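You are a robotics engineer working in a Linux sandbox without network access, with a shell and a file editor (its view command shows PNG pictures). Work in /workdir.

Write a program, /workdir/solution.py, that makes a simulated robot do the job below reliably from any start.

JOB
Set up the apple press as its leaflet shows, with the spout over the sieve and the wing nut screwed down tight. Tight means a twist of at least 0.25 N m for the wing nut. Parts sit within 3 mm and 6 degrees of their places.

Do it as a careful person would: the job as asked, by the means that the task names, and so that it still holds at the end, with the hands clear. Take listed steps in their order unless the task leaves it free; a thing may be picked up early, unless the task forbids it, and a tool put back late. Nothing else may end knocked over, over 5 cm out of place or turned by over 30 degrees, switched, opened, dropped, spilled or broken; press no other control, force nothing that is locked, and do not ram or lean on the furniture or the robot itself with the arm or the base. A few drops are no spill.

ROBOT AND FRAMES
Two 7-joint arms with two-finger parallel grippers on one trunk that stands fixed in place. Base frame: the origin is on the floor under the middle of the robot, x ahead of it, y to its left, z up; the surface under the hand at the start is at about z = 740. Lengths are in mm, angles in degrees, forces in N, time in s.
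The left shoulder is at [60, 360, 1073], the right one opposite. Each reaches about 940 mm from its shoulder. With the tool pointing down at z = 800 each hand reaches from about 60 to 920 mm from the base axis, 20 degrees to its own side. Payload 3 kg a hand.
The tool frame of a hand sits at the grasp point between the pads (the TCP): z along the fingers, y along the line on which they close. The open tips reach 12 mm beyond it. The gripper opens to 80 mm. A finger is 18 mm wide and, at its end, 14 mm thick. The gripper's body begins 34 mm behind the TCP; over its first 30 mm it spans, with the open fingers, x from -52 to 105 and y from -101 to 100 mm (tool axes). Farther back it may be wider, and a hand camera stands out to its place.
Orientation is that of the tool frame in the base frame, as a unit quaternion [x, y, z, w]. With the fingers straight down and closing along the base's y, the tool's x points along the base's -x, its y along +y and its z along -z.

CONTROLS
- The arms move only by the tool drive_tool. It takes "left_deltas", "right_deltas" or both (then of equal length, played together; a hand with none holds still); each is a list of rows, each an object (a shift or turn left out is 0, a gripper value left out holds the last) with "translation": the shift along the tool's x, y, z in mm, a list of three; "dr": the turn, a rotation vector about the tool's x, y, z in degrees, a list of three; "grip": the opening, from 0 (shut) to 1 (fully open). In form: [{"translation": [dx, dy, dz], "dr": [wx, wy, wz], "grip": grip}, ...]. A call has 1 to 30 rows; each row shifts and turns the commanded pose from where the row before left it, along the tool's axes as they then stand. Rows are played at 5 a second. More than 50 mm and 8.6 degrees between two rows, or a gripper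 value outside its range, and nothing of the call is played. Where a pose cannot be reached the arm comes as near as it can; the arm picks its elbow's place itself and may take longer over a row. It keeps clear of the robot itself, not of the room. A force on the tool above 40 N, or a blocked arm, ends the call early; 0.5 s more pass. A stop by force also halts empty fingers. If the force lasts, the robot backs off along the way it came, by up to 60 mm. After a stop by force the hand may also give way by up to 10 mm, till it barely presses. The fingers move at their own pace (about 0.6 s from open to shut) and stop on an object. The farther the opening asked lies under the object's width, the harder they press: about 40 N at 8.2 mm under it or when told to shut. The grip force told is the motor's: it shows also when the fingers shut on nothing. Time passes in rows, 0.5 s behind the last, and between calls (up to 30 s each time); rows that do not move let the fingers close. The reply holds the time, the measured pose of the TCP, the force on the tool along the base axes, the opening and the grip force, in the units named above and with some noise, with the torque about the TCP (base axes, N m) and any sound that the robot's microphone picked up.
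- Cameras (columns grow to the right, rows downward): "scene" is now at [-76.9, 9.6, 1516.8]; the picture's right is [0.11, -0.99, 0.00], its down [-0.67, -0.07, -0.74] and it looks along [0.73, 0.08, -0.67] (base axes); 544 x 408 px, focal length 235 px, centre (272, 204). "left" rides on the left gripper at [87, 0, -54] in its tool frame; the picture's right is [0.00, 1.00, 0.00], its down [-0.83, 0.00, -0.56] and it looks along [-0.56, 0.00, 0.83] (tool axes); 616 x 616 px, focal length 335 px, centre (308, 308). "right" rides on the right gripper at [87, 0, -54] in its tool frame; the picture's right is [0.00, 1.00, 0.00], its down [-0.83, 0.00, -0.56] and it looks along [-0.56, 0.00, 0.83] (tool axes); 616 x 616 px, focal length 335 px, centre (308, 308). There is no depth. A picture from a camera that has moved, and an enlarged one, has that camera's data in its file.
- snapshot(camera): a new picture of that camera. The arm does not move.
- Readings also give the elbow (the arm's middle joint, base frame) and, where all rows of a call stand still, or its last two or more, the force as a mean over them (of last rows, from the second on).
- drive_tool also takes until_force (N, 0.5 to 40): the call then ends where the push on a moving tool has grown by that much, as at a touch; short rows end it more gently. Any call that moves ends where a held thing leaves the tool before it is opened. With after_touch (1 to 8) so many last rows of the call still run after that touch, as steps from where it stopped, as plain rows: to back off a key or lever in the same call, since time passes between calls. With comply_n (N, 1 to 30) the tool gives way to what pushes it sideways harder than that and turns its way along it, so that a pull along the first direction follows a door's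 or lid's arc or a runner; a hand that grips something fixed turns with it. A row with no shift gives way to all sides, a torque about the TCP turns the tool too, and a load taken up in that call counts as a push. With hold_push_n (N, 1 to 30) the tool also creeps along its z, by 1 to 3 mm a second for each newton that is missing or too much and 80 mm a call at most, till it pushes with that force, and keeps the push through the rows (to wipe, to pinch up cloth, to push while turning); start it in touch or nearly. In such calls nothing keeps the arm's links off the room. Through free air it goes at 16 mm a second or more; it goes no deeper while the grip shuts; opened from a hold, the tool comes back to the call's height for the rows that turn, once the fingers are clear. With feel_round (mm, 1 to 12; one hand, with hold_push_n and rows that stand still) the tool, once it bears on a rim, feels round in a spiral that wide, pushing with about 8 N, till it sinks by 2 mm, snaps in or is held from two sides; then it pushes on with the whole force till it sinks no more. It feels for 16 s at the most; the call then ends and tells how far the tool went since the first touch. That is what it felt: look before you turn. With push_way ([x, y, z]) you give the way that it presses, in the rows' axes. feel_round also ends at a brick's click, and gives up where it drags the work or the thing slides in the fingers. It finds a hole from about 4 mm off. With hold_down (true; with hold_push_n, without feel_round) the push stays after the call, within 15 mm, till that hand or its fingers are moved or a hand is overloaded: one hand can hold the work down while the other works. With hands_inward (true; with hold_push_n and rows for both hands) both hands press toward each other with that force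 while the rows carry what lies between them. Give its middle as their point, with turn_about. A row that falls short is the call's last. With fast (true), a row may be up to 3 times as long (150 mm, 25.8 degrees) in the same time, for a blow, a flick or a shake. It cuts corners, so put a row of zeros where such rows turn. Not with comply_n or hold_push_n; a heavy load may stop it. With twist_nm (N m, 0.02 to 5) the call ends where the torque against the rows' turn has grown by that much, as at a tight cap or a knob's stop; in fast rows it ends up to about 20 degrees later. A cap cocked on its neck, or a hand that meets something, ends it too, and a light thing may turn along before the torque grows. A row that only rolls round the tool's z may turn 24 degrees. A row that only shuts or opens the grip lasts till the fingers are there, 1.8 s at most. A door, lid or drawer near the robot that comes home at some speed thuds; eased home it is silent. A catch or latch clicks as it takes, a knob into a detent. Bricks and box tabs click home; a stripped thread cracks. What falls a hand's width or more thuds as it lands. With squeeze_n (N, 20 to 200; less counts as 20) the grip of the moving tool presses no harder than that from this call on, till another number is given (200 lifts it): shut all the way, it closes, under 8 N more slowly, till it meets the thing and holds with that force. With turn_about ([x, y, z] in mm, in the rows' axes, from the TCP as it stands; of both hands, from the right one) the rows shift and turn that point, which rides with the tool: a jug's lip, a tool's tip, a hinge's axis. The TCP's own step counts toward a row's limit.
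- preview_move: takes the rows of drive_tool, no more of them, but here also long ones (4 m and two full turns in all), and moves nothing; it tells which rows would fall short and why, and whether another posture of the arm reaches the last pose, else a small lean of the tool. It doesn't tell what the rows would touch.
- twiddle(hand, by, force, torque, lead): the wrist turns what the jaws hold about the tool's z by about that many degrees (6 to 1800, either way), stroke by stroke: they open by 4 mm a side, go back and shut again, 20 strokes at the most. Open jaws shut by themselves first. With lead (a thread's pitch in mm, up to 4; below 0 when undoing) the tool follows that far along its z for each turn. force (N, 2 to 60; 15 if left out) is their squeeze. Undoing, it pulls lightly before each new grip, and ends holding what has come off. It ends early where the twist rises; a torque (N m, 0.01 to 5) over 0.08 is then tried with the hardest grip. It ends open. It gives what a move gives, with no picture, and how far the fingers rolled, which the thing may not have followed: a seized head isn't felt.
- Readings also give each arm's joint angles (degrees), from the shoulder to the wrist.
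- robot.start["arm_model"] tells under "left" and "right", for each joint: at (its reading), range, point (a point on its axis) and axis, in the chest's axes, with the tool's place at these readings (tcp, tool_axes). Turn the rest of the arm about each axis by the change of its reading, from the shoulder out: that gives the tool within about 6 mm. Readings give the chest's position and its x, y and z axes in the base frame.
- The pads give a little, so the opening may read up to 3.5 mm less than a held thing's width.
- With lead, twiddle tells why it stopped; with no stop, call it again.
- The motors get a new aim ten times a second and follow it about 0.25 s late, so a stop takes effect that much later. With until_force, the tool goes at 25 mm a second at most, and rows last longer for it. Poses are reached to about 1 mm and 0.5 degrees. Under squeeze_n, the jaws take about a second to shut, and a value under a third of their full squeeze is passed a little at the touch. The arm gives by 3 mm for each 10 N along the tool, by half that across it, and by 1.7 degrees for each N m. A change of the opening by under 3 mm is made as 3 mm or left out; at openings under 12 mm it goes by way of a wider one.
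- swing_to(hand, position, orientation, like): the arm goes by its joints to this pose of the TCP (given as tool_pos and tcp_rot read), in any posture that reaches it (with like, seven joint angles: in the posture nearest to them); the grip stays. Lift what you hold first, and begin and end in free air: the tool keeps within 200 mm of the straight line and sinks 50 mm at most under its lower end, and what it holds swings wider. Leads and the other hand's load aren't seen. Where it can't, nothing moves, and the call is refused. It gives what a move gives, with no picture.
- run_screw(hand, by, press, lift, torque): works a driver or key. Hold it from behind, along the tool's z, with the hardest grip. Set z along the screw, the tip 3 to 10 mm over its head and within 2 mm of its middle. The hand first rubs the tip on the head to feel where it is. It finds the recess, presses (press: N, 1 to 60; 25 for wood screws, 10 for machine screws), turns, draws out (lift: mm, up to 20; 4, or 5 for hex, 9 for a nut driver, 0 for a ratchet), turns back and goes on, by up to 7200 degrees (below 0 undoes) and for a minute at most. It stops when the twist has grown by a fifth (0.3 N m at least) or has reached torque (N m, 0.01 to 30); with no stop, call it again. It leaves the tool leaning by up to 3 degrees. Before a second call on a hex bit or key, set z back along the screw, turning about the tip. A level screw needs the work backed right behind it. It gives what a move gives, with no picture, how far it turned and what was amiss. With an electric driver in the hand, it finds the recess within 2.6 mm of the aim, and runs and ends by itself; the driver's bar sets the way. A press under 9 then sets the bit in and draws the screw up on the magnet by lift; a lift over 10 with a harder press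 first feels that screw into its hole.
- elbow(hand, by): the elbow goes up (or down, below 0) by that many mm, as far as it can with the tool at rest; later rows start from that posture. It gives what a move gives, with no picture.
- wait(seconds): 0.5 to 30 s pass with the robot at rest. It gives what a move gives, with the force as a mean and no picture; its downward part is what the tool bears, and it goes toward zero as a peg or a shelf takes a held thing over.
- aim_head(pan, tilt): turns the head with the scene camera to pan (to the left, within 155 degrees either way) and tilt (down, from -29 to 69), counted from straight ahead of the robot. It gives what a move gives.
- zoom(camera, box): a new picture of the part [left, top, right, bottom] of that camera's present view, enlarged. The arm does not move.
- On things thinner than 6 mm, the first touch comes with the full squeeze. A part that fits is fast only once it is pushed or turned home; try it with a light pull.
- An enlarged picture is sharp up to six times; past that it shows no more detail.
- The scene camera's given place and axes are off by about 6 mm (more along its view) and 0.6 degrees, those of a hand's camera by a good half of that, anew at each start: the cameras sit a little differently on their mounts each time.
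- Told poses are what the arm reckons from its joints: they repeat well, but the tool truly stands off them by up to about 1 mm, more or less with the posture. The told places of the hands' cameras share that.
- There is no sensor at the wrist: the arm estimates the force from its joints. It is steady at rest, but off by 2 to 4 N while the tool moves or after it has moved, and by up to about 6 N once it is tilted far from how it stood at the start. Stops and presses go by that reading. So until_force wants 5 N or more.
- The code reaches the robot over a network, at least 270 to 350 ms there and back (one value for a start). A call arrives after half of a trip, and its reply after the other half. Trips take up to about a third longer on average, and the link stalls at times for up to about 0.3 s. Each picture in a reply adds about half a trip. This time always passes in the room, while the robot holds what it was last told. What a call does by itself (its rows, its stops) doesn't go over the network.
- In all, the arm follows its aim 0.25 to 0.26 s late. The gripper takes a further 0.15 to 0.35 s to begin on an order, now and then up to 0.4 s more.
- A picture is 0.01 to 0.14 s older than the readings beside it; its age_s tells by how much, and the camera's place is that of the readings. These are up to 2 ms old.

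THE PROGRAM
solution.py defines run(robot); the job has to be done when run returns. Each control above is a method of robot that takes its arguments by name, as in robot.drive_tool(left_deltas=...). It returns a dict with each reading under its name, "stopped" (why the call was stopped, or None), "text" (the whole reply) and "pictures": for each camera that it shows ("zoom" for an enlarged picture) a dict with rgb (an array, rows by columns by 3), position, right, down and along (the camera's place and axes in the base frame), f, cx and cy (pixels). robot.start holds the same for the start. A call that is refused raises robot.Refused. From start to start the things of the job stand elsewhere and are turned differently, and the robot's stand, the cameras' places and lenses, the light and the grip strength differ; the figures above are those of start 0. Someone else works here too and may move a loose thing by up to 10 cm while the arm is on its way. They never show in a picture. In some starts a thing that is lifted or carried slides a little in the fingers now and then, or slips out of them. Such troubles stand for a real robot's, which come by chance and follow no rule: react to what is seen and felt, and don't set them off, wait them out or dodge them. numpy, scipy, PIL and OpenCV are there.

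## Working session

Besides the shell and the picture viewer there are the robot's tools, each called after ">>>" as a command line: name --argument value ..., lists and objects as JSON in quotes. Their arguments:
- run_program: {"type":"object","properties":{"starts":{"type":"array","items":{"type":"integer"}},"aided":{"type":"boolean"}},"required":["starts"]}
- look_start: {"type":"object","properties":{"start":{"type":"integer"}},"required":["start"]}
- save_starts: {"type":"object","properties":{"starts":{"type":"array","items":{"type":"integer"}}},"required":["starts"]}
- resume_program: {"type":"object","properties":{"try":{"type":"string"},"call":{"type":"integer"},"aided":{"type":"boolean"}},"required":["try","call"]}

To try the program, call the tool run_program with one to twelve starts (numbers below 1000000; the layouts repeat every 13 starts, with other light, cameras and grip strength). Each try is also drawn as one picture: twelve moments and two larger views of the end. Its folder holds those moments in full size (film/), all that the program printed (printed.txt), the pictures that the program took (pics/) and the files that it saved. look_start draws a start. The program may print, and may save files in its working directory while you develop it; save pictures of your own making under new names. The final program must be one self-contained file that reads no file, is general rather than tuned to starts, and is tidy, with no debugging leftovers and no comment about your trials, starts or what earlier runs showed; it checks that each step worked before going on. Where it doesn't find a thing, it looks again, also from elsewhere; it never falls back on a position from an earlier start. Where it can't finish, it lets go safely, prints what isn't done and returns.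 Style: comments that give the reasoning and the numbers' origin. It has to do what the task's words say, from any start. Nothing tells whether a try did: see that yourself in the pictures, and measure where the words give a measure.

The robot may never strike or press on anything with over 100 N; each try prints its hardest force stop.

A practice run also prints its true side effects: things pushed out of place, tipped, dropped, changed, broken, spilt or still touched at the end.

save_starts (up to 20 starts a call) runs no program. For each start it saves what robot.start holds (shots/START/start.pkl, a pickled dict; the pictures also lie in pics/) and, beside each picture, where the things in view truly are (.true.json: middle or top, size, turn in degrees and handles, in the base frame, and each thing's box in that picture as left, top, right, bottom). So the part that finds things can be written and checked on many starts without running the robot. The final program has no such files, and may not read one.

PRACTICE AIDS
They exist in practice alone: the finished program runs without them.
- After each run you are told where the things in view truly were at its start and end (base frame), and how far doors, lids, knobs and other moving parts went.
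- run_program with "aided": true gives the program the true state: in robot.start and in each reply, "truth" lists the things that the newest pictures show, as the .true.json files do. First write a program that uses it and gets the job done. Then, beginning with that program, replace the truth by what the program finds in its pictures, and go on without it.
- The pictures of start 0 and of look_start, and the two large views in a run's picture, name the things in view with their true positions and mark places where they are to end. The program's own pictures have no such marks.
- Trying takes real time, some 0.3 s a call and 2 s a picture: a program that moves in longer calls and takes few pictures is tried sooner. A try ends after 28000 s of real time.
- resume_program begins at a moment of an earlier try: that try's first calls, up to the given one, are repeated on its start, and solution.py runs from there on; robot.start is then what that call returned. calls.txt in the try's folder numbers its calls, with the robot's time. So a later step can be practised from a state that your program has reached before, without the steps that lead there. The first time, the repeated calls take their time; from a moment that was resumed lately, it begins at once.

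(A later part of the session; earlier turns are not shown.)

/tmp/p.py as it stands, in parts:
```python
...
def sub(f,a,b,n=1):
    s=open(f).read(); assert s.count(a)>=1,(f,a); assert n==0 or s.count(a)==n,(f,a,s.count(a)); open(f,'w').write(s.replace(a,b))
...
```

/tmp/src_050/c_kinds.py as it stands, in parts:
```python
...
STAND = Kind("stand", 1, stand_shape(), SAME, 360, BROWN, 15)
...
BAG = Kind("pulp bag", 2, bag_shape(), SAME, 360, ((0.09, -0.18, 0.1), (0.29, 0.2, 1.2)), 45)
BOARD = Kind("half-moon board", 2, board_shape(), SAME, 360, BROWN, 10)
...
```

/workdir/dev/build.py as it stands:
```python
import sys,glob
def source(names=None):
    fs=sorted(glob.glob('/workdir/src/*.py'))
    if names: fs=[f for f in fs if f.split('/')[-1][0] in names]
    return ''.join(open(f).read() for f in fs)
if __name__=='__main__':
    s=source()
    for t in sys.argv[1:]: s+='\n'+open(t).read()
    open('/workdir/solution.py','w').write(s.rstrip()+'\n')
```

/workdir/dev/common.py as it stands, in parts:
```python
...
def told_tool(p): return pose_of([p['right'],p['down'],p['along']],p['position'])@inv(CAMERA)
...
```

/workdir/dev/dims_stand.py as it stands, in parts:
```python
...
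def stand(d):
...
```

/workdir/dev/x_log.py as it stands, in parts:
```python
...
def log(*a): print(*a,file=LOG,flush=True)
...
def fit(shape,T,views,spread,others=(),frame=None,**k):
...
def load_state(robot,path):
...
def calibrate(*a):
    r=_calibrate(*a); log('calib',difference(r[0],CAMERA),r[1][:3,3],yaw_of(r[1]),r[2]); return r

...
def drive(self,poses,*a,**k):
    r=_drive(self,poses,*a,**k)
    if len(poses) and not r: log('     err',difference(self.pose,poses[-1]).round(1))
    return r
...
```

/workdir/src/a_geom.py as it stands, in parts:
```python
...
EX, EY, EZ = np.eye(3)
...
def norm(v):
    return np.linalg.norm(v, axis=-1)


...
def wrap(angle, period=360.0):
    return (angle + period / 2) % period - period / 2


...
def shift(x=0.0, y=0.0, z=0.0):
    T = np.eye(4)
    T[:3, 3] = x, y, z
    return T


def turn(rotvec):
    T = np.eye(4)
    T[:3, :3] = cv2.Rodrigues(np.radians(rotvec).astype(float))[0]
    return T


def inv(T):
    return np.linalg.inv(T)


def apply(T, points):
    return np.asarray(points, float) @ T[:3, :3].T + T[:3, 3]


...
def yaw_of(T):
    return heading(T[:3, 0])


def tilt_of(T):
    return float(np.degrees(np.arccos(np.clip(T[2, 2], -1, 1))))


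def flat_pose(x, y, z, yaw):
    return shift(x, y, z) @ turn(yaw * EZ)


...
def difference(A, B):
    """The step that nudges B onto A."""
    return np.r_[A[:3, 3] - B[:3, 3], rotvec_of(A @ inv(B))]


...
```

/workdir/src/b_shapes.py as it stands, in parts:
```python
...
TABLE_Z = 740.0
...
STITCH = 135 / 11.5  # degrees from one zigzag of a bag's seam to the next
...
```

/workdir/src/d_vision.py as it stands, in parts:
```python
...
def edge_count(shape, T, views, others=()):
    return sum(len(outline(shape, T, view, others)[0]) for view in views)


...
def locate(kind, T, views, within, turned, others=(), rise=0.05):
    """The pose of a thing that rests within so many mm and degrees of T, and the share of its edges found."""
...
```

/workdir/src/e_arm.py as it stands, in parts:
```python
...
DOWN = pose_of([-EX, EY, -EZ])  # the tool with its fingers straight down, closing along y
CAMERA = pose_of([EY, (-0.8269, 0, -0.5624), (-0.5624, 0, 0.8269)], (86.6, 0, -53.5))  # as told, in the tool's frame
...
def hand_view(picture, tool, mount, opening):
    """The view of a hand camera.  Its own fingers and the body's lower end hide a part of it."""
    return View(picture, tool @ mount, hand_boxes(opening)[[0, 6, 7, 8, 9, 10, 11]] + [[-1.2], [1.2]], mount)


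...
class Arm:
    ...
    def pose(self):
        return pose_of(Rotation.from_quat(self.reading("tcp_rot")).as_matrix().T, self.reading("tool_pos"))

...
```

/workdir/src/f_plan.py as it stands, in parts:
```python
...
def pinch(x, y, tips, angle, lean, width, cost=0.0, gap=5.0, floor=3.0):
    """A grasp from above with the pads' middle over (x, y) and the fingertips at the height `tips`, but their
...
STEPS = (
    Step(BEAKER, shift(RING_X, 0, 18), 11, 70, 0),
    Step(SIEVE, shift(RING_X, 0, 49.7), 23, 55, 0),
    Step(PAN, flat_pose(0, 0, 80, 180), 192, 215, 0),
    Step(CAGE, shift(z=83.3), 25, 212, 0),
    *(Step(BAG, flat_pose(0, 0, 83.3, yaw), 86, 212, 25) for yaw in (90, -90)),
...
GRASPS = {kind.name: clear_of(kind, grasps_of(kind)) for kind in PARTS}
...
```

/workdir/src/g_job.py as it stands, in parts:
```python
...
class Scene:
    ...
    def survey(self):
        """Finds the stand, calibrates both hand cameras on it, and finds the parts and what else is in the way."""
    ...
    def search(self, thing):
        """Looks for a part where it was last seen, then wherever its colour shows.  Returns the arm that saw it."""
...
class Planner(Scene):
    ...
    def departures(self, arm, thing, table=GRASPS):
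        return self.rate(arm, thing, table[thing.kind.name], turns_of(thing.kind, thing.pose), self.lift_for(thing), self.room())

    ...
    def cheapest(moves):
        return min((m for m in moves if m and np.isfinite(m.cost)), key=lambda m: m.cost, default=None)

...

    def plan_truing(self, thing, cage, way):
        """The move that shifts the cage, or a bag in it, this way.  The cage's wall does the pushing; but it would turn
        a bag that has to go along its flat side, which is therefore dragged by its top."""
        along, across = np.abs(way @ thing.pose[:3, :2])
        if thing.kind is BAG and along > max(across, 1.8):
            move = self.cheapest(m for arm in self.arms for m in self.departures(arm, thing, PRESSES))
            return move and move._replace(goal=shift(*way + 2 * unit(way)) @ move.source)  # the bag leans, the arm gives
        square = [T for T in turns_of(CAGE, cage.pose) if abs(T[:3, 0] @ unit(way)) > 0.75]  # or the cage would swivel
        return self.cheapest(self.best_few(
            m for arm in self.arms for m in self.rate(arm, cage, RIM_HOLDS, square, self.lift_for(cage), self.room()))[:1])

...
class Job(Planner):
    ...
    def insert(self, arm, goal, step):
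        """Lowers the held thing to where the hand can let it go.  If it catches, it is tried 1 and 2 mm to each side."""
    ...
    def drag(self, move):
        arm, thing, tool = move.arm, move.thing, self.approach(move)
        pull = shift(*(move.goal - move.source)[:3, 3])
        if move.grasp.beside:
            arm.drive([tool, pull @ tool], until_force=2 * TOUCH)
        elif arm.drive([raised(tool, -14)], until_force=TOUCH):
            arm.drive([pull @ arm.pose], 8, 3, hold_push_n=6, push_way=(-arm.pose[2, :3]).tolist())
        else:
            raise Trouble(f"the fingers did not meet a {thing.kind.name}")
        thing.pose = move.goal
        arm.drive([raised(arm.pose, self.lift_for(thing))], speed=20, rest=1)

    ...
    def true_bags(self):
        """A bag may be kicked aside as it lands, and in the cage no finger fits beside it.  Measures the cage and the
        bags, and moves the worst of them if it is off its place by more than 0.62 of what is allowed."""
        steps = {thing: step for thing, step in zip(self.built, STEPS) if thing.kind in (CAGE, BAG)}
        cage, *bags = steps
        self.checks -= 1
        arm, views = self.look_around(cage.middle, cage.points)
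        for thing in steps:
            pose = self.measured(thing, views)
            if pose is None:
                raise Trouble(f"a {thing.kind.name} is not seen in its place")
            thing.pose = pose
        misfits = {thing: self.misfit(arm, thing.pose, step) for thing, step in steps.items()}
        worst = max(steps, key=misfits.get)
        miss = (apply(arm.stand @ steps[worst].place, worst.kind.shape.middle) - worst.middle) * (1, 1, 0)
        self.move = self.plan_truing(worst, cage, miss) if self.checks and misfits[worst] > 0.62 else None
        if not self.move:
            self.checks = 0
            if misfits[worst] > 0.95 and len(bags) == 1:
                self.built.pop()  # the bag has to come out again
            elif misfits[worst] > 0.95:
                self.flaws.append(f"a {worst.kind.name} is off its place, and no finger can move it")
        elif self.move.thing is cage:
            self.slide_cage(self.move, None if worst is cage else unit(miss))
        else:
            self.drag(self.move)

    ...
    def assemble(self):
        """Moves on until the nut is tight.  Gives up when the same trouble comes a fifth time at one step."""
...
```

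View /tmp/m.png

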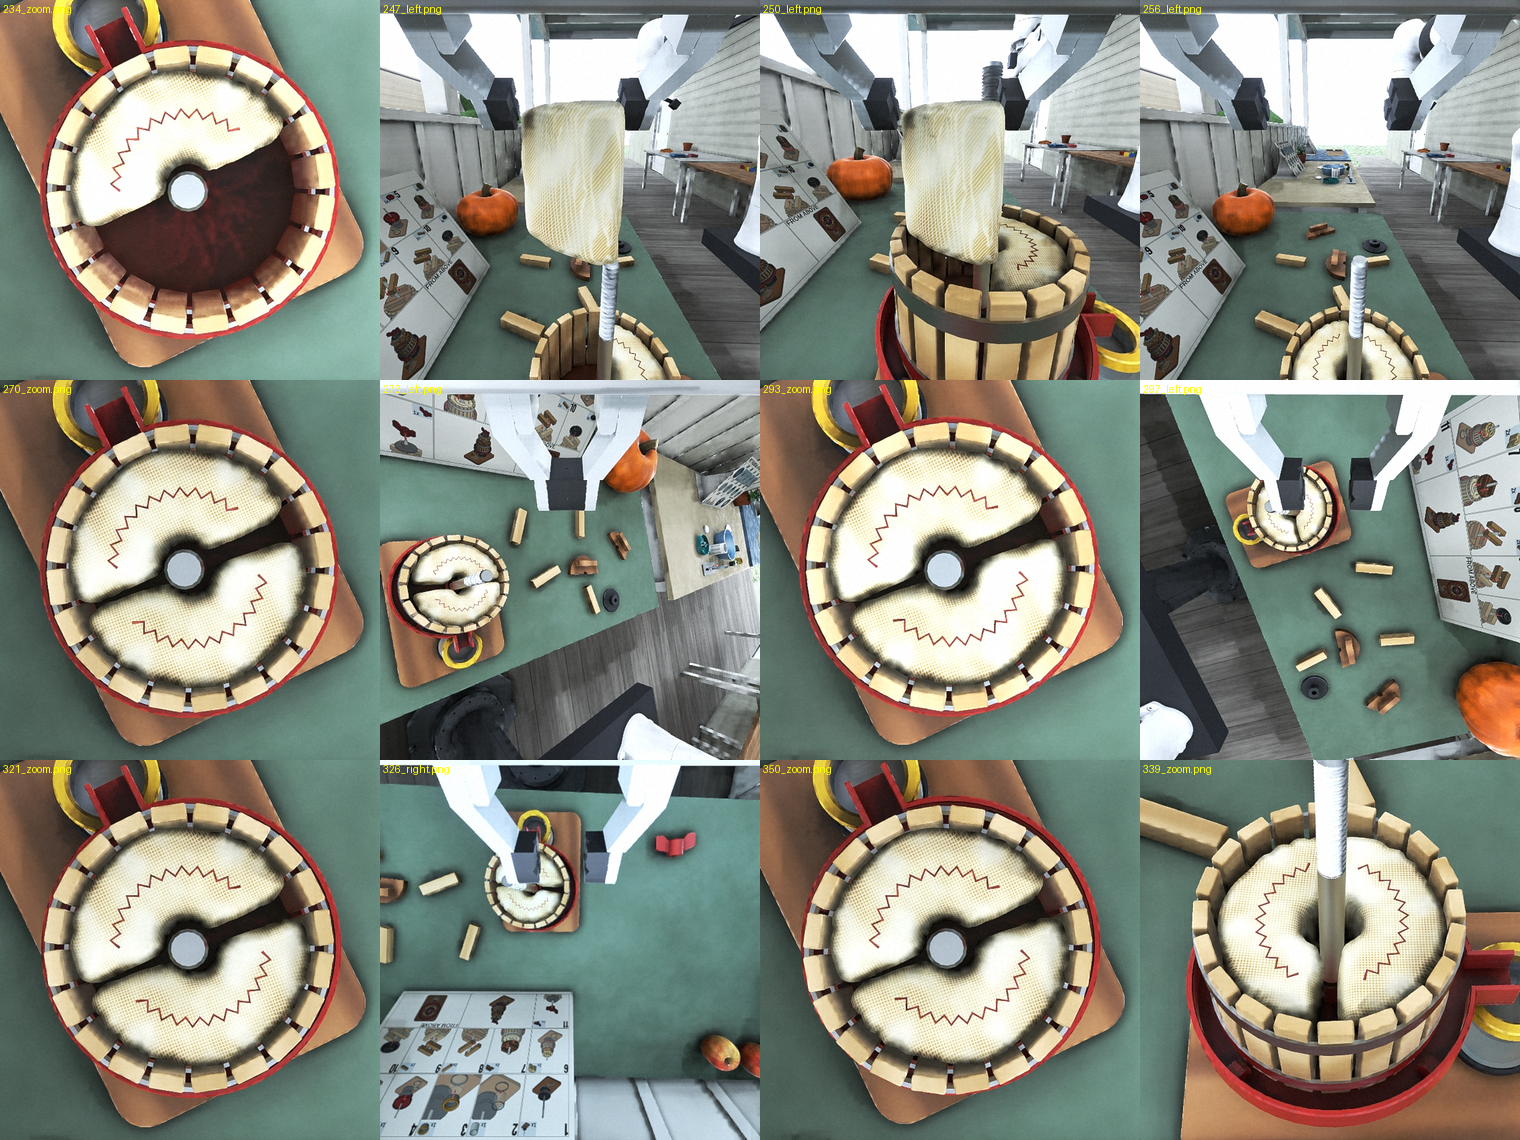

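```bash
cd /workdir/dev && cat > offl.py <<'E'
from common import *
import os
def load(run):
    out=[]
    for f in sorted(glob.glob(f'/workdir/runs/{run}/pics/*.png'),key=lambda f:int(os.path.basename(f).split('_')[0])):
        n,c=os.path.basename(f)[:-4].split('_')
        if n=='000': continue
        p=json.load(open(f[:-4]+'.json')); p['file']=f; p['n']=int(n); p['c']=c; out.append(p)
    return out
def view(p,mount,o=80):
    p=dict(p); p['rgb']=np.array(Image.open(p['file']).convert('RGB')); return hand_view(p,told_tool(p),mount,o)
def cal(P,st):
    S=flat_pose(st[0],st[1],TABLE_Z,st[2]+90)@shift(30); res={}
    for side,idx in (('left',[0,1,2,3,12,13,14,15]),('right',[4,5,6,7,8,9,10,11])):
        m,T,sh=calibrate([(view(P[i],CAMERA),told_tool(P[i])) for i in idx],S); res[side]=(m,T); print(side,sh,difference(T,S))
    return res
def rel(S,step,T):
    place=S@step.place; m=inv(place)@T; mid=step.kind.shape.middle
    return np.r_[apply(m,mid)-mid,wrap(yaw_of(m),step.kind.period or 1)]
E
cat > t_1033.py <<'E'
from offl import *
P=load('075_start1033'); C=cal(P,(595,104,-88)); m,S=C['left']
byn={p['n']:p for p in P}
for grp in ((259,262,265,270),(283,286,289,293),(310,313,316,321),(339,343,346,350)):
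    V=[view(byn[n],m) for n in grp]
    poses=[S@s.place for s in STEPS[:6]]; out=[]
    for k in (3,4,5):
        others=[(STAND.shape,S)]+[(s.kind.shape,T) for j,(s,T) in enumerate(zip(STEPS,poses)) if j!=k]
        kind=STEPS[k].kind
        T=locate(kind,poses[k],V,14,12,others)[0]
        T,sh=max((fit(kind.shape,T@turn(j*STITCH*EZ),V,(2,2,.7,1,1,3),others) for j in (0,-1,1)),key=lambda e:e[1]); poses[k]=T
        out.append(f'{kind.name} {rel(S,STEPS[k],T).round(1)} {sh:.2f}')
    print(grp,*out)
E
OMP_NUM_THREADS=1 python3 t_1033.py; cat t_tru.py | head -30; grep -l "true_bags\|true_up" ../runs/*/log.txt | wc -l; sed -n 90,130p x_log.py
```

```text
left 0.9221728613967128 [-0.31 -0.92 -0.15  0.    0.   -0.44]
right 0.8965738621612133 [ 0.89 -1.73  0.06  0.    0.   -0.4 ]
(259, 262, 265, 270) cage [ 0.6  1.3 -0.6  0.1] 0.97 pulp bag [ 0.   1.7 -0.4 -0.9] 0.98 pulp bag [ 2.7  1.4 -0.5 -6.5] 0.98
(283, 286, 289, 293) cage [ 0.5  1.7 -0.7  0.4] 0.89 pulp bag [ 0.4  1.7 -0.5 -0.6] 0.94 pulp bag [ 1.4  0.9 -0.5 -6. ] 0.93
(310, 313, 316, 321) cage [-0.2 -0.2 -0.4  0.6] 0.97 pulp bag [ 0.3  1.9 -0.2 -0.6] 0.98 pulp bag [ 1.6  0.8 -0.2 -6.1] 0.96
(339, 343, 346, 350) cage [ 1.3 -0.7 -0.4  2.2] 0.97 pulp bag [ 0.2  1.2 -0.2 -0.4] 0.96 pulp bag [ 1.4  0.7 -0.1 -6.1] 0.95
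src=open('/workdir/dev/kin.py').read().split("if __name__")[0]; exec(src)
for n in range(13):
    job=make(n); out=[]
    for nb in (1,2):
        P=job.press()[:4+nb]; job.things=[job.stand]+P; job.built=P; cage=P[3]; bag=P[-1]
        row=[]
        for a in (0,45,90,135):
            m=job.plan_truing(cage,cage,apply(job.stand.pose@turn(a*EZ),2*EX)-job.stand.pose[:3,3]); row.append(m and f'{m.arm.side[0]}{m.cost:.1f}/{m.grasp.cost:.0f}')
        m=job.plan_truing(bag,cage,bag.pose[:3,0]*3); row.append(m and f'top{m.cost:.1f}')
        out.append(row)
    print(job.layout,round(yaw_of(job.stand.pose)),out,flush=True)
103
def in_place(self,arm,pose,step):
    if pose is None: log('!! verdict',step.kind.name,'not seen'); return False
    r=_inp(self,arm,pose,step); miss=inv(arm.stand@step.place)@pose; m=step.kind.shape.middle
    log('!! verdict' if not r else '   verdict',step.kind.name,r,(apply(miss,m)-m).round(1),round(wrap(yaw_of(miss),step.kind.period or 1),1),round(tilt_of(miss),1)); return r
Job.in_place=in_place
_ff=find_fallen
def find_fallen(kind,views,spot,known,tilts):
    t=time.process_time(); r=_ff(kind,views,spot,known,tilts)
    log('!! fallen',kind.name,tilts[0],None if r[0] is None else (apply(r[0],kind.shape.middle),round(lean_of(kind,r[0]))),round(r[1],2),f'{time.process_time()-t:.0f}s'); return r
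def dumpviews(views): return [(np.clip(v.raw,0,255),v.pose,v.f,v.centre,np.packbits(v.free)) for v in views]
_fa=Scene.find_at
def find_at(self,kind,spot,views,last):
    pickle.dump(dict(kind=kind.name,last=last,spot=spot,built=[0]*len(self.built),known=[(t.kind.name,t.pose) for t in self.things if t.pose is not None],truth=TRUTH[0],
        views=dumpviews(views)),open(f'find_{NCALL[0]}.pkl','wb'))
    r=_fa(self,kind,spot,views,last); log('!! find_at',kind.name,r is not None and (apply(r,kind.shape.middle),round(lean_of(kind,r)))); return r
Scene.find_at=find_at
_la=Scene.look_around; LAST=[None]
def look_around(self,*a): LAST[0]=_la(self,*a); return LAST[0]
Scene.look_around=look_around
_cf=Scene.confirm
def confirm(self,thing,pose):
    known=[(t.kind.name,t.pose) for t in self.things if t.pose is not None]; r=_cf(self,thing,pose); kind=thing.kind
    pickle.dump(dict(kind=kind.name,last=pose,spot=apply(pose,kind.shape.middle),known=known,truth=TRUTH[0],views=dumpviews(LAST[0][1])),open(f'conf_{NCALL[0]}.pkl','wb'))
    tr=[t for t in TRUTH[0] or [] if kind.name.split()[-1] in t['name']]; tr=tr and min(tr,key=lambda t:norm(t['centre']-apply(pose,kind.shape.middle)))
    log('!! confirm',kind.name,bool(r) and (thing.middle,round(lean_of(kind,thing.pose)),thing.pose[2,:3]),'truth',tr and (tr['centre'],tr.get('tilt'))); return r
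Scene.confirm=confirm
wrap_method('true_bags',lambda s,*a: log('== true_bags'))
_cl=clutter
def clutter(views,top,known):
    r=_cl(views,top,known); log('!! clutter',len(r),int((norm(r[:,:2]-known[0][1][:2,3])<170).sum())); return r
_sth=Scene.still_there
def still_there(self,thing,views):
    r=_sth(self,thing,views)
    if not r: log('!! not there',thing.kind.name,thing.middle)
    return r
Scene.still_there=still_there
wrap_method('follow_stand',lambda s,p: log('!! follow_stand',difference(p@s.stand.pose,s.stand.pose)))
_sn=Job.see_nut
def see_nut(self,*a):
    r=_sn(self,*a); log('   nut height',round(r,1)); return r
Job.see_nut=see_nut
```

```bash
cd /workdir/dev && cat > t_bagturn.py <<'E'
from common import *
import re,os
rows=[]
for run in sorted(glob.glob('/workdir/runs/0[5-7]*')):
    if not os.path.exists(run+'/log.txt'): continue
    L=open(run+'/log.txt').read().split('\n'); n=0; take=None; first=True; ops=[]
    for i,l in enumerate(L):
        if l.startswith('== take pulp bag'): take=l; first=True; ti=i
        m=re.match(r'\s*(?:!!)?\s*verdict pulp bag (True|False) \[(.*?)\] (\S+) (\S+)',l)
        if m and first and take:
            first=False; n+=1
            o=[re.search(r' o=(\S+) g=(\S+)',x) for x in L[ti:i]]; o=[float(x[1]) for x in o if x and float(x[2])>15]
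            g=re.search(r'bag (\w+) g(\w+)',take)
            rows.append((run[14:],n,g[1],g[2],o[-1] if o else 0,np.array(m[2].split(),float),float(m[3])))
print(len(rows))
for n in (1,2):
    R=[r for r in rows if (r[1]==1)==(n==1)]; a=np.abs([r[6] for r in R]); print(n,len(R),np.percentile(a,[50,75,90,95,100]))
from collections import defaultdict
G=defaultdict(list)
for r in rows: G[r[3]].append(r)
gs=GRASPS[BAG.name]
for g,R in sorted(G.items(),key=lambda e:-len(e[1])):
    if g=='None' or int(g)>=len(gs): print(g,len(R)); continue
    T=gs[int(g)].pose; print(g,len(R),'at',T[:3,3],'z',T[:3,2],'yaw',np.percentile([r[6] for r in R],[0,10,50,90,100]),'o',np.percentile([r[4] for r in R],[0,10,50,100]))
for r in sorted(rows,key=lambda r:-abs(r[6]))[:16]: print(*r)
E
OMP_NUM_THREADS=1 python3 t_bagturn.py; sed -n 150,300p ../src/f_plan.py | grep -n "PRESSES\|RIM_HOLDS" -A6 | head -50
```

```text
205
1 89 [  0.3    0.6    9.26  98.84 174.8 ]
2 116 [  0.45   1.62 109.25 154.18 171.6 ]
20 78 at [-24.27  25.7   72.57] z [ 0.42  0.   -0.91] yaw [ -1.8   -0.63   0.     0.65 140.4 ] o [ 0.  48.4 48.6 49. ]
42 38 at [24.27 25.7  72.57] z [-0.42  0.   -0.91] yaw [-146.1    -0.84   -0.      1.73  156.8 ] o [ 0.   0.  48.6 49. ]
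8 25 at [-28.93  25.7   72.82] z [ 0.64  0.   -0.77] yaw [-81.2   -1.28  -0.4    0.8   62.5 ] o [ 0.   45.94 48.3  48.8 ]
56 20 at [27.78 25.7  71.86] z [-0.26  0.   -0.97] yaw [-83.6   -4.01   0.25   0.62  95.6 ] o [ 0.    0.   47.25 48.4 ]
4 14 at [-27.78  25.7   71.86] z [ 0.26  0.   -0.97] yaw [-174.8    -2.32   -0.3    57.54   95.9 ] o [ 0.    0.   47.15 48.  ]
7 8 at [-29.12  25.7   72.67] z [ 0.71  0.   -0.71] yaw [-144.8  -109.94   -1.6    -0.11    0.1 ] o [ 0.   31.08 46.3  48.3 ]
None 6
57 5 at [28.27 25.7  72.57] z [-0.42  0.   -0.91] yaw [ -1.    -0.68   0.3   92.04 151.6 ] o [ 0.   18.96 47.5  48.3 ]
5 4 at [-28.27  25.7   72.57] z [ 0.42  0.   -0.91] yaw [-0.7  -0.67 -0.35 55.06 78.7 ] o [ 0.   14.16 47.4  48.5 ]
45 2 at [28.93 25.7  72.82] z [-0.64 -0.   -0.77] yaw [-0.3 -0.3 -0.3 -0.3 -0.3] o [48.   48.06 48.3  48.6 ]
31 1 at [24.5  25.7  72.77] z [-0.5  -0.   -0.87] yaw [-0.6 -0.6 -0.6 -0.6 -0.6] o [48.3 48.3 48.3 48.3]
41 1 at [23.78 25.7  71.86] z [-0.26  0.   -0.97] yaw [0.7 0.7 0.7 0.7 0.7] o [48.1 48.1 48.1 48.1]
32 1 at [23.78 25.7  71.86] z [-0.26 -0.   -0.97] yaw [166.8 166.8 166.8 166.8 166.8] o [0. 0. 0. 0.]
19 1 at [-23.78  25.7   71.86] z [ 0.26  0.   -0.97] yaw [0.5 0.5 0.5 0.5 0.5] o [48.2 48.2 48.2 48.2]
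43 1 at [24.72 25.7  72.85] z [-0.57  0.   -0.82] yaw [0.8 0.8 0.8 0.8 0.8] o [48.8 48.8 48.8 48.8]
064_start110 1 left 4 0.0 [238.1 -41.8 -83.3] -174.8
062_start107 3 left None 0 [ 300.5 -355.6  -83.5] 171.6
062_start107 2 left None 0 [ 300.4 -355.4  -83.5] 171.4
065_start120 3 left None 0 [ 300.7 -355.2  -83.1] 171.4
065_start120 2 left None 0 [ 300.7 -355.4  -83.1] 171.3
062_start115 2 left 32 0.0 [-311.6   12.5  -83.3] 166.8
065_start124 2 left 42 0.0 [-361.2  -71.   -83.4] 156.8
070_start137 2 left 42 0.0 [-347.4  -71.4  -83.5] 153.3
070_start137 3 left 57 0.0 [-343.3  -68.   -83.4] 151.6
057_start74 2 left 42 0.0 [-387.6   75.7  -83.4] -146.1
062_start114 2 left 7 44.4 [-546.5   20.9  -83.4] -144.8
058_start89 1 left 20 0.0 [353.4 -31.9 -94.7] 140.4
057_start81 2 left None 0.0 [ 220.4 -187.3  -83.4] 128.7
062_start107 4 left None 0.0 [ 264.2 -308.6  -83.5] 122.9
058_start83 1 left 20 0.0 [210.2 116.6 -83.5] 115.6
069_start135 1 left 20 48.6 [578.4 126.3 -83.2] 106.9
46:PRESSES = {BLOCK.name: presses_at([(0, 0, 20), (32, 0, 20)], BLOCK.rest),
47-           BOARD.name: presses_at([(0, 29.25, 32), (-40, 12, 14), (40, 12, 14), (0, 46, 14)], BOARD.rest),
48-           NUT.name: presses_at([(0, 0, 30)], NUT.rest),
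49-           BAG.name: presses_at([(0, 34, 72)], BAG.rest)}
50-# To slide the cage, its wall is taken square to the middle, or it would swivel as the pads close; if need be, above the bags.
51:RIM_HOLDS = [pinch(58.8, side * -0.4, tips, side * 90, lean, 8, cost, gap=7)
52-             for tips, cost in ((69, 0.0), (80, 3.0)) for side in (1, -1) for lean in (44, 48)]
53-
54-
55-def turns_of(kind, pose):
56-    """The poses, turned about its own axis, at which a part looks and serves as at this one."""
57-    if kind is NUT:
```

```bash
cd /workdir/dev && cat >> t_bagturn.py <<'E'
print('---- landed in the cage')
R=[r for r in rows if norm(r[5])<12]; print(len(R),np.percentile(np.abs([r[6] for r in R]),[50,75,90,95,99,100]))
for r in sorted(R,key=lambda r:-abs(r[6]))[:12]: print(*r)
E
OMP_NUM_THREADS=1 python3 t_bagturn.py | sed -n '/----/,$p'; cat > t_1026.py <<'E'
from offl import *
P=load('075_start1026'); C=cal(P,(641,-29,95)); m,S=C['right']
byn={p['n']:p for p in P}
poses=[S@s.place for s in STEPS]
def meas(V,k,nb):
    others=[(STAND.shape,S)]+[(s.kind.shape,T) for j,(s,T) in enumerate(zip(STEPS[:nb],poses)) if j!=k]
    kind=STEPS[k].kind
    T,sh=fit(kind.shape,poses[k],V,(2,2,.7,1,1,3),others)
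    return f'{kind.name} {rel(S,STEPS[k],T).round(1)} {sh:.2f} n={edge_count(kind.shape,T,V,others)}'
for grp,nb in (((404,),7),((458,461,465,468),7),((488,),8),((493,),8),((508,),9),((529,),10),((548,),11),((567,),12),((585,),13)):
    V=[view(byn[n],m,26) for n in grp]
    print(grp,*[meas(V,k,nb) for k in (6,7) if k<nb])
for grp in ((303,306,309,313),(327,330,333,336),(349,352,355,358),(373,376,380,383)):
    V=[view(byn[n],m,80) for n in grp]; print(grp,*[meas(V,k,6) for k in (3,4,5)])
print(S@STEPS[6].place@shift(0,27.4),S@STEPS[7].place@shift(0,27.4))
E
OMP_NUM_THREADS=1 python3 t_1026.py
```

```text
---- landed in the cage
173 [ 0.3   0.6   1.18  1.7   4.52 11.9 ]
062_start106 2 left 8 48.0 [-4.3  1.8 -0.3] 11.9
050_start62 2 left 7 44.4 [ 5.  -0.  -0.1] -8.7
053_start62 1 left 7 44.4 [1.3 4.5 0.8] -2.9
050_start64 2 left 4 46.3 [ 1.8 -1.6  0.3] -2.8
069_start133 2 left 57 48.3 [0.4 2.2 0.2] 2.7
057_start73 1 left 20 48.6 [-4.1  2.8  0.9] 2.6
062_start114 3 left 42 48.3 [-1.5  0.6  0. ] 1.8
070_start141 1 left 20 48.4 [-0.   0.9  1.1] -1.8
062_start108 1 left 20 48.5 [-0.1  0.9  0.7] -1.7
065_start119 1 left 20 48.6 [-1.6 -0.9 -0.4] -1.7
065_start121 3 left 42 48.4 [0.8 2.9 0.7] 1.7
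065_start128 2 left 56 47.3 [ 1.  -0.1  0.6] 1.7
left 0.9049665999190442 [-0.41 -0.44  0.07  0.    0.   -0.57]
right 0.9031951515495605 [-0.44 -0.05  0.07  0.    0.   -0.66]
(404,) half-moon board [-0.  -0.4  0.1 -0.1] 0.88 n=138
(458, 461, 465, 468) half-moon board [-0.2 -0.6 -0.   0. ] 0.93 n=604
(488,) half-moon board [ 0.5  0.7 -0.2  0.1] 0.79 n=150 half-moon board [ 0.   0.6 -0.3  0.1] 0.88 n=127
(493,) half-moon board [ 0. -0.  0.  0.] 0.00 n=0 half-moon board [-0. -0.  0.  0.] 0.00 n=0
(508,) half-moon board [-0.7 -0.  -0.6  0. ] 0.74 n=97 half-moon board [1.1 1.5 0.1 0. ] 0.83 n=121
(529,) half-moon board [-0.  -0.3 -0.3 -0.5] 0.71 n=86 half-moon board [ 1.   1.1  1.3 -2.3] 0.57 n=80
(548,) half-moon board [-0.4 -0.1 -0.3 -0.2] 0.76 n=82 half-moon board [0.2 0.8 1.2 1.2] 0.55 n=63
(567,) half-moon board [-0.4 -0.3  0.2 -0. ] 0.77 n=55 half-moon board [-1.4 -1.5 -0.   0.5] 0.48 n=38
(585,) half-moon board [-0.5  0.1 -0.3 -0. ] 0.60 n=32 half-moon board [ 1.4  1.2  0.5 -0.5] 0.66 n=67
(303, 306, 309, 313) cage [0.9 0.  0.1 0. ] 0.95 n=1007 pulp bag [ 0.9 -0.6  0.3  0.4] 0.98 n=445 pulp bag [-1.   0.6  0.2 -3.5] 0.63 n=466
(327, 330, 333, 336) cage [ 2.1 -0.1  0.  -0.8] 0.93 n=1005 pulp bag [ 1.1 -0.1  0.1  0.3] 0.96 n=421 pulp bag [-1.3  1.3  0.3  1.5] 0.93 n=466
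(349, 352, 355, 358) cage [ 1.1 -0.6 -0.3 -1.6] 0.94 n=1004 pulp bag [ 1.  -0.4 -0.1  0.2] 0.98 n=444 pulp bag [-1.6  1.  -0.   1.2] 0.95 n=464
(373, 376, 380, 383) cage [-0.2  0.8  0.1  1.4] 0.96 n=1006 pulp bag [ 1.  -0.4  0.3  0.3] 0.97 n=444 pulp bag [-1.2  1.2  0.4  1.5] 0.99 n=466
[[  0.08   1.     0.   637.99]
 [ -1.     0.08   0.   -29.59]
 [  0.     0.     1.   895.27]
 [  0.     0.     0.     1.  ]] [[ -0.08  -1.     0.   583.35]
 [  1.    -0.08   0.   -33.74]
 [  0.     0.     1.   895.27]
 [  0.     0.     0.     1.  ]]
```

```bash
cd /workdir; sed -n 150,300p src/f_plan.py | sed -n 1,110p; for r in runs/070_*; do echo $r $(grep -B1 "== take pulp bag" $r/log.txt | grep -v "^--" | sed 's/from.*//' | tr '\n' ' '); done; cat dev/x_one.py
```

```text
    def inside_edge(self, points):
        """How far inside the table's edge the points are."""
        cells = (points[:, :2] - (AREA[0][0], AREA[1][0])) / CELL
        return ndimage.map_coordinates(self.edge_map, cells.T, order=1, mode="nearest")

    def around_hand(self, T, opening):
        """The air (mm) around the fingers and around the rest of the gripper."""
        boxes = hand_boxes(opening)
        near = self.points[self.tree.query_ball_point(apply(T, (15, 0, -50)), 175)]
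        local = apply(inv(T), near)[:, None]
        air = norm(np.maximum(np.maximum(boxes[:, 0] - local, local - boxes[:, 1]), 0)).min(0, initial=60.0)
        air = np.minimum(air, over_table(T, boxes))
        return air[6:].min(), air[:6].min()

    def air_on_way(self, T, grasp, lift):
        """The least air around the fingers and the gripper on the way to this grasp at T from `lift` above,
        or None if it is too little."""
        way = [backed(T, back) for back in np.arange(0, grasp.back, 10)]
        way += [backed(T, grasp.back, height) for height in [h for h in (0, 12, 30, 55, 85, 120, 160) if h < lift] + [lift]]
        fingers, body = np.inf, np.inf
        for pose in way:
            fingers, body = np.minimum((fingers, body), self.around_hand(pose, opening_for(grasp)))
            if fingers < 0.8 or body < 3:
                return None
        return fingers, body

    def around_arm(self, arm, q):
        middles, radii = arm.spheres(q)
        return (np.minimum(self.tree.query(middles)[0], middles[..., 2] - TABLE_Z) - radii).min(1)

    def around_points(self, points):
        return min(self.tree.query(points, distance_upper_bound=60)[0].min(), points[:, 2].min() - TABLE_Z)


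def clear_of(kind, grasps):
    """Those grasps with which the hand can come straight down on a resting part without touching it."""
    rest = raised(kind.rest, TABLE_Z)
    room = Room(apply(rest, kind.shape.skin))
    return [grasp for grasp in grasps if room.air_on_way(rest @ grasp.pose, grasp, LOOK_HEIGHT)]


GRASPS = {kind.name: clear_of(kind, grasps_of(kind)) for kind in PARTS}
# The hold in a bag's notch is too shallow to pull on.
ALL_GRASPS = {kind.name: [grasp for grasp in GRASPS[kind.name] if grasp.cost < 3] + spare_grasps_of(kind) for kind in PARTS}
PRESSES = {BLOCK.name: presses_at([(0, 0, 20), (32, 0, 20)], BLOCK.rest),
           BOARD.name: presses_at([(0, 29.25, 32), (-40, 12, 14), (40, 12, 14), (0, 46, 14)], BOARD.rest),
           NUT.name: presses_at([(0, 0, 30)], NUT.rest),
           BAG.name: presses_at([(0, 34, 72)], BAG.rest)}
# To slide the cage, its wall is taken square to the middle, or it would swivel as the pads close; if need be, above the bags.
RIM_HOLDS = [pinch(58.8, side * -0.4, tips, side * 90, lean, 8, cost, gap=7)
             for tips, cost in ((69, 0.0), (80, 3.0)) for side in (1, -1) for lean in (44, 48)]


def turns_of(kind, pose):
    """The poses, turned about its own axis, at which a part looks and serves as at this one."""
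    if kind is NUT:
        angles = np.arange(0, 360, 15) if np.array_equal(pose[2, :3].round(3), EZ) else [0]
    else:
        angles = np.arange(0, 360, kind.period or 15)
    return [pose @ turn(angle * EZ) for angle in angles]


def rate_grasps(arm, grasps, poses, lift, room):
    """For each grasp: the least cost of having the hand on a part at one of these poses, and up to `lift` above it
    (inf if it can't be had), and the pose at which that cost is met."""
    tools = np.array(poses)[None] @ np.array([grasp.pose for grasp in grasps])[:, None]
    above = raised(tools @ np.array([shift(z=-grasp.back) for grasp in grasps])[:, None], lift)
    costs = np.full(tools.shape[:2], np.inf)
    # The lower the hand is, the less it can lean before the gripper's body lies on the table.
    likely = tools[..., 2, 2] < np.interp(tools[..., 2, 3] - TABLE_Z, (30, 150), (-0.49, 0.3))
    likely &= (norm(tools[..., :2, 3] - arm.shoulder[:2]) < 930) & (arm.sign * tools[..., 1, 3] > -280)  # off the other hand
    if likely.any():
        stages = [tools[likely], above[likely]]
        if stages[0][:, 2, 2].max() > -0.49:
            stages.append(stages[1] @ shift(z=-BACK_OFF))
        q, strain = arm.chain.postures(np.concatenate(stages))
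        low, high = np.split(q, len(stages))[:2]
        air = np.min([room.around_arm(arm, low + wrap(high - low) * part) for part in (0, 0.5, 1)], 0)
        cramp = np.where(air < arm.margin, np.inf, 2 * np.maximum(0, 1 - air / 50) ** 2)
        costs[likely] = strain.reshape(len(stages), -1).max(0) + cramp
    best, best_pose = np.full(len(grasps), np.inf), [poses[0]] * len(grasps)
    for i, grasp in enumerate(grasps):
        for j in np.argsort(costs[i]):
            if costs[i, j] >= best[i]:
                break
            air = room.air_on_way(tools[i, j], grasp, lift)
            cost = costs[i, j] + max(0, 1 - air[0] / 3) ** 2 + 2 * max(0, 1 - air[1] / 16) ** 2 if air else np.inf
            if cost < best[i]:
                best[i], best_pose[i] = cost, poses[j]
    return best, best_pose


def sweep(A, B, laps=0, bow=(0.0, 0.0, 0.0)):
    """Poses from A to B, a row apart, off the straight line by `bow` in the middle.
    What turns about the vertical does so the short way round, plus `laps`."""
    quaternion = Rotation.from_matrix((B @ inv(A))[:3, :3]).as_quat()
    twist = wrap(2 * np.degrees(np.arctan2(quaternion[2], quaternion[3]))) + 360 * laps
    swing, move, bow = rotvec_of(turn(-twist * EZ) @ B @ inv(A)), B[:3, 3] - A[:3, 3], np.array(bow)
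    count = int(max(np.hypot(twist, norm(swing)) / 7.9, np.hypot(norm(move), np.pi * norm(bow)) / 40)) + 1
    poses = []
    for part in np.arange(1, count + 1) / count:
        T = turn(part * twist * EZ) @ turn(part * swing) @ A
        T[:3, 3] = A[:3, 3] + part * move + np.sin(np.pi * part) * bow
        poses.append(T)
    return poses


def find_route(arm, start, q7, goal, opening, room, load=None):
    """Poses that take the hand up, across and down to the goal, or None.  `load` are the points of a held part in
runs/070_start136 STATE 216 == take pulp bag left g20 cost=0.8 STATE 249 == take pulp bag left g8 cost=1.2
runs/070_start137 STATE 280 == take pulp bag left g20 cost=0.8 STATE 312 == take pulp bag left g42 cost=1.0 STATE 376 == take pulp bag left g57 cost=1.0 STATE 441 == take pulp bag left g56 cost=1.1
runs/070_start138 STATE 173 == take pulp bag left g20 cost=0.9 STATE 204 == take pulp bag left g56 cost=3.4
runs/070_start139 STATE 121 == take pulp bag left g20 cost=0.8 STATE 153 == take pulp bag left g42 cost=0.9
runs/070_start140 STATE 133 == take pulp bag left g20 cost=0.8 STATE 165 == take pulp bag left g7 cost=2.8 STATE 229 == take pulp bag left gNone cost=5.1 STATE 243 == take pulp bag left g42 cost=0.8
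runs/070_start141 STATE 123 == take pulp bag left g20 cost=0.9 159 t=431 swing l n=0 {'hand': 'left', 'position': [429.2, 490.4, 1110.4], 'orientation': [-0.001, 1.0, -0.001, -0.001], 'like': [-22.675389980534742, -29.271470036971184, 2.7694662530924243, 141.85017668951167, 1.5402591909637935, 67.53852578146534, -20.70759110525853]} p=[428.9, 490.5, 1110.2] F=[0.4, 0.2, -0.3] M=[-0.01, 0.0, 0.17] o=58.5 g=0.1 q7=-20.8 q=[-23.0, -29.3, 3.2] == take pulp bag left g32 cost=1.9 STATE 172 == take pulp bag left g56 cost=1.5
runs/070_start142 STATE 131 == take pulp bag left g56 cost=1.6 STATE 164 == take pulp bag left g4 cost=1.1
runs/070_start143 STATE 144 == take pulp bag left g4 cost=1.2 STATE 224 == take pulp bag left g8 cost=1.3
runs/070_start144 STATE 245 == take pulp bag left g20 cost=1.0 STATE 277 == take pulp bag left g42 cost=0.8 STATE 339 == take pulp bag left g8 cost=1.0
runs/070_start145 STATE 196 == take pulp bag left g20 cost=0.9 STATE 229 == take pulp bag left g8 cost=1.0
runs/070_start146 STATE 183 == take pulp bag left g42 cost=0.8 STATE 215 == take pulp bag left gNone cost=4.3 STATE 230 == take pulp bag left g20 cost=0.8
runs/070_start147 STATE 191 == take pulp bag left g20 cost=0.8 STATE 245 == take pulp bag left g56 cost=1.7 STATE 321 == take pulp bag left g42 cost=1.6
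RESUME=None
class Done(Exception): pass
_acc=Job.accept
def accept(self,*a):
    r=_acc(self,*a)
    if r: raise Done()
    return r
Job.accept=accept
def run(robot):
    try:
        job=load_state(robot,RESUME); job.assemble(); job.withdraw()
    except Done: log('== done one')
    except Exception:
        log(traceback.format_exc()); print(traceback.format_exc()[-300:])
    log('== end cpu',round(time.process_time()))
```

```bash
cd /workdir && cp -r src dev/keep/src_075 && cd src && python3 - <<'E'
import sys; sys.path.insert(0,'/workdir/dev')
from p import *
sub('f_plan.py','''# To slide the cage, its wall''','''# To turn a bag in the cage, both fingertips are pressed on its top, 44 apart.
WIDE_PRESSES = [pinch(0, 27, 0, side * 90, lean, 0, gap=22, floor=74) for side in (1, -1) for lean in range(-40, 41, 10)]
# To slide the cage, its wall''')
sub('g_job.py','''    def plan_truing(self, thing, cage, way):
        """The move that shifts the cage, or a bag in it, this way.  The cage's wall does the pushing; but it would turn
        a bag that has to go along its flat side, which is therefore dragged by its top."""
        along, across = np.abs(way @ thing.pose[:3, :2])
''','''    def plan_truing(self, thing, cage, place):
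        """The move that brings the cage, or a bag in it, toward its place.  The cage's wall does the pushing; but a bag
        that has to turn, or to go along its flat side, is dragged by its top."""
        way = (apply(place, thing.kind.shape.middle) - thing.middle) * (1, 1, 0)
        along, across = np.abs(way @ thing.pose[:3, :2])
        if thing.kind is BAG and abs(wrap(yaw_of(place) - yaw_of(thing.pose))) > 3:
            move = self.cheapest(m for arm in self.arms for m in self.departures(arm, thing, {BAG.name: WIDE_PRESSES}))
            if move:
                return move._replace(goal=flat_pose(*place[:2, 3], thing.pose[2, 3], yaw_of(place)))
''')
sub('g_job.py','''        miss = (apply(arm.stand @ steps[worst].place, worst.kind.shape.middle) - worst.middle) * (1, 1, 0)
        self.move = self.plan_truing(worst, cage, miss) if''','''        place = arm.stand @ steps[worst].place
        miss = (apply(place, worst.kind.shape.middle) - worst.middle) * (1, 1, 0)
        self.move = self.plan_truing(worst, cage, place) if''')
sub('g_job.py','pull = shift(*(move.goal - move.source)[:3, 3])','pull = move.goal @ inv(move.source)')
sub('g_job.py','arm.drive([pull @ arm.pose], 8, 3, hold_push_n=6,','arm.drive([pull @ arm.pose], 8, 1, hold_push_n=6,')
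E
grep -n "def drag" -A14 g_job.py
cd /workdir && cat > dev/x_turn.py <<'E'
RESUME=None
ANG=7; PUSH=6
class Done(Exception): pass
_lg=Job.let_go; ONCE=[1]
def let_go(arm,pose,lift,back=0.0):
    if ONCE[0] and arm.held.kind is BAG and norm((pose-arm.stand)[:2,3])<10 and sum(t.kind is BAG for t in JOB[0].built)==1:
        ONCE[0]=0; hub=shift(*arm.stand[:3,3]); tw=hub@turn(ANG*EZ)@inv(hub)
        arm.drive([tw@arm.pose],spin=2,rest=2)
    return _lg(arm,pose,lift,back)
Job.let_go=staticmethod(let_go)
_mf=Job.misfit
def misfit(arm,pose,step):
    miss=inv(arm.stand@step.place)@pose; m=step.kind.shape.middle
    print(step.kind.name[:4],(apply(miss,m)-m)[:2].round(1),round(wrap(yaw_of(miss),step.kind.period or 1),1),end='\n' if step is STEPS[5] else ' | '); return _mf(arm,pose,step)
Job.misfit=staticmethod(misfit)
_dr=Job.drag
def drag(self,move): print('drag',move.arm.side,move.grasp.gap,round(move.cost,1),'lean',round(tilt_of(move.grasp.pose@DOWN))); return _dr(self,move)
Job.drag=drag
_sc=Job.slide_cage
def slide_cage(self,move,way): print('slide',way); return _sc(self,move,way)
Job.slide_cage=slide_cage
_wo=Job.work_on
def work_on(self,step):
    JOB[0]=self
    if step.kind is BOARD: raise Done()
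    return _wo(self,step)
Job.work_on=work_on
def run(robot):
    try:
        if RESUME: job=load_state(robot,RESUME)
        else: job=Job(robot); job.survey()
        job.assemble()
    except Done: log('== done one',[(t['centre'],t['yaw']) for t in TRUTH[0] if 'bag' in t['name'] or 'stand' in t['name']])
    except Exception:
        log(traceback.format_exc()); print(traceback.format_exc()[-300:])
E
bash dev/mk.sh x_turn 070_start139 153
```

```text
376:    def dragging_starts(self, arm, thing):
377-        """The best holds from which to drag a thing by its top.  What is tall or has fallen over may tip, roll or jam under
378-        the fingers.  It is dragged so as a last resort, over the near end of its foot, as when its far side is out of reach."""
379-        if thing.kind in (BLOCK, BOARD, NUT) and not thing.fallen:
380-            return self.best_few(self.departures(arm, thing, PRESSES))
381-        points, z = thing.points, thing.points[:, 2]
382-        foot, top = points[z < z.min() + 1.5], points[z > z.max() - 1.5]
383-        far = norm((foot - arm.shoulder)[:, :2])
384-        presses = presses_at([top[norm((top - foot[far < far.min() + 22].mean(0))[:, :2]).argmin()]], thing.pose)
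385-        return [m._replace(cost=m.cost + DOUBTFUL)
386-                for m in self.best_few(self.rate(arm, thing, presses, [thing.pose], LOOK_HEIGHT, self.room()))]
387-
388-    @staticmethod
389-    def free_lengths(points, way, room):
390-        """How far a thing can slide this way, drawing away from its neighbours and staying on the table."""
--
729:    def drag(self, move):
730-        arm, thing, tool = move.arm, move.thing, self.approach(move)
731-        pull = move.goal @ inv(move.source)
732-        if move.grasp.beside:
733-            arm.drive([tool, pull @ tool], until_force=2 * TOUCH)
734-        elif arm.drive([raised(tool, -14)], until_force=TOUCH):
735-            arm.drive([pull @ arm.pose], 8, 1, hold_push_n=6, push_way=(-arm.pose[2, :3]).tolist())
736-        else:
737-            raise Trouble(f"the fingers did not meet a {thing.kind.name}")
738-        thing.pose = move.goal
739-        arm.drive([raised(arm.pose, self.lift_for(thing))], speed=20, rest=1)
740-
741-    def see_resting(self, arm, thing, pose, within):
742-        """Finds a thing that was just left on the table at about this pose."""
743-        thing.pose, share = locate(thing.kind, pose, [self.look(arm)], within, 2 * within, self.near(pose, thing))
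```

>>> resume_program --try "070_start139" --call 153 --aided true

```text
start 139: the program ran to its end; ended at 681 s after 101 calls; force stops 0; side effects: none; picture: runs/076_start139/film.png
truly, at the start (base frame, mm): press stand middle [594.0, 63.0, 873.0], turned -96.0 degrees; juice beaker middle [555.0, 371.0, 765.0], turned -180.0 degrees; juice sieve middle [481.0, 217.0, 753.0], turned 142.0 degrees; drip pan middle [694.0, 269.0, 751.0], turned -91.0 degrees; slatted cage middle [755.0, -123.0, 780.0], turned 84.0 degrees; apple pulp bag middle [637.0, 501.0, 776.0], turned 148.0 degrees; half-moon board middle [639.0, -340.0, 756.0], turned -87.0 degrees; apple pulp bag middle [769.0, 432.0, 776.0], turned 112.0 degrees; half-moon board middle [842.0, -260.0, 756.0], turned 34.0 degrees; pressing block middle [613.0, -239.0, 750.0], turned 153.0 degrees; pressing block middle [720.0, -459.0, 750.0], turned -155.0 degrees; pressing block middle [635.0, -110.0, 750.0], turned -84.0 degrees; pressing block middle [527.0, -148.0, 750.0], turned 156.0 degrees; pressure plate middle [554.0, -343.0, 750.0], turned -93.0 degrees; wing nut middle [530.0, 495.0, 755.0], turned -84.0 degrees
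truly, at the end (base frame, mm): press stand middle [594.0, 63.0, 873.0], turned -96.0 degrees; juice beaker middle [522.0, 72.0, 783.0], turned 174.0 degrees; juice sieve middle [522.0, 71.0, 803.0], turned 106.0 degrees; drip pan middle [612.0, 61.0, 831.0], turned -96.0 degrees; slatted cage middle [624.0, 61.0, 863.0], turned 104.0 degrees; apple pulp bag middle [597.0, 63.0, 859.0], turned 86.0 degrees; half-moon board middle [639.0, -340.0, 756.0], turned -87.0 degrees; apple pulp bag middle [652.0, 59.0, 859.0], turned -90.0 degrees; half-moon board middle [842.0, -260.0, 756.0], turned 34.0 degrees; pressing block middle [613.0, -239.0, 750.0], turned 153.0 degrees; pressing block middle [720.0, -459.0, 750.0], turned -155.0 degrees; pressing block middle [635.0, -110.0, 750.0], turned -84.0 degrees; pressing block middle [527.0, -148.0, 750.0], turned 156.0 degrees; pressure plate middle [554.0, -343.0, 750.0], turned -93.0 degrees; wing nut middle [530.0, 495.0, 755.0], turned -84.0 degrees
pulp [-4.9  1.3] 6.6
drag left 0 0.2 lean 44
slide [-0.66 -0.75  0.  ]
slide [-0.46 -0.89  0.  ]
```

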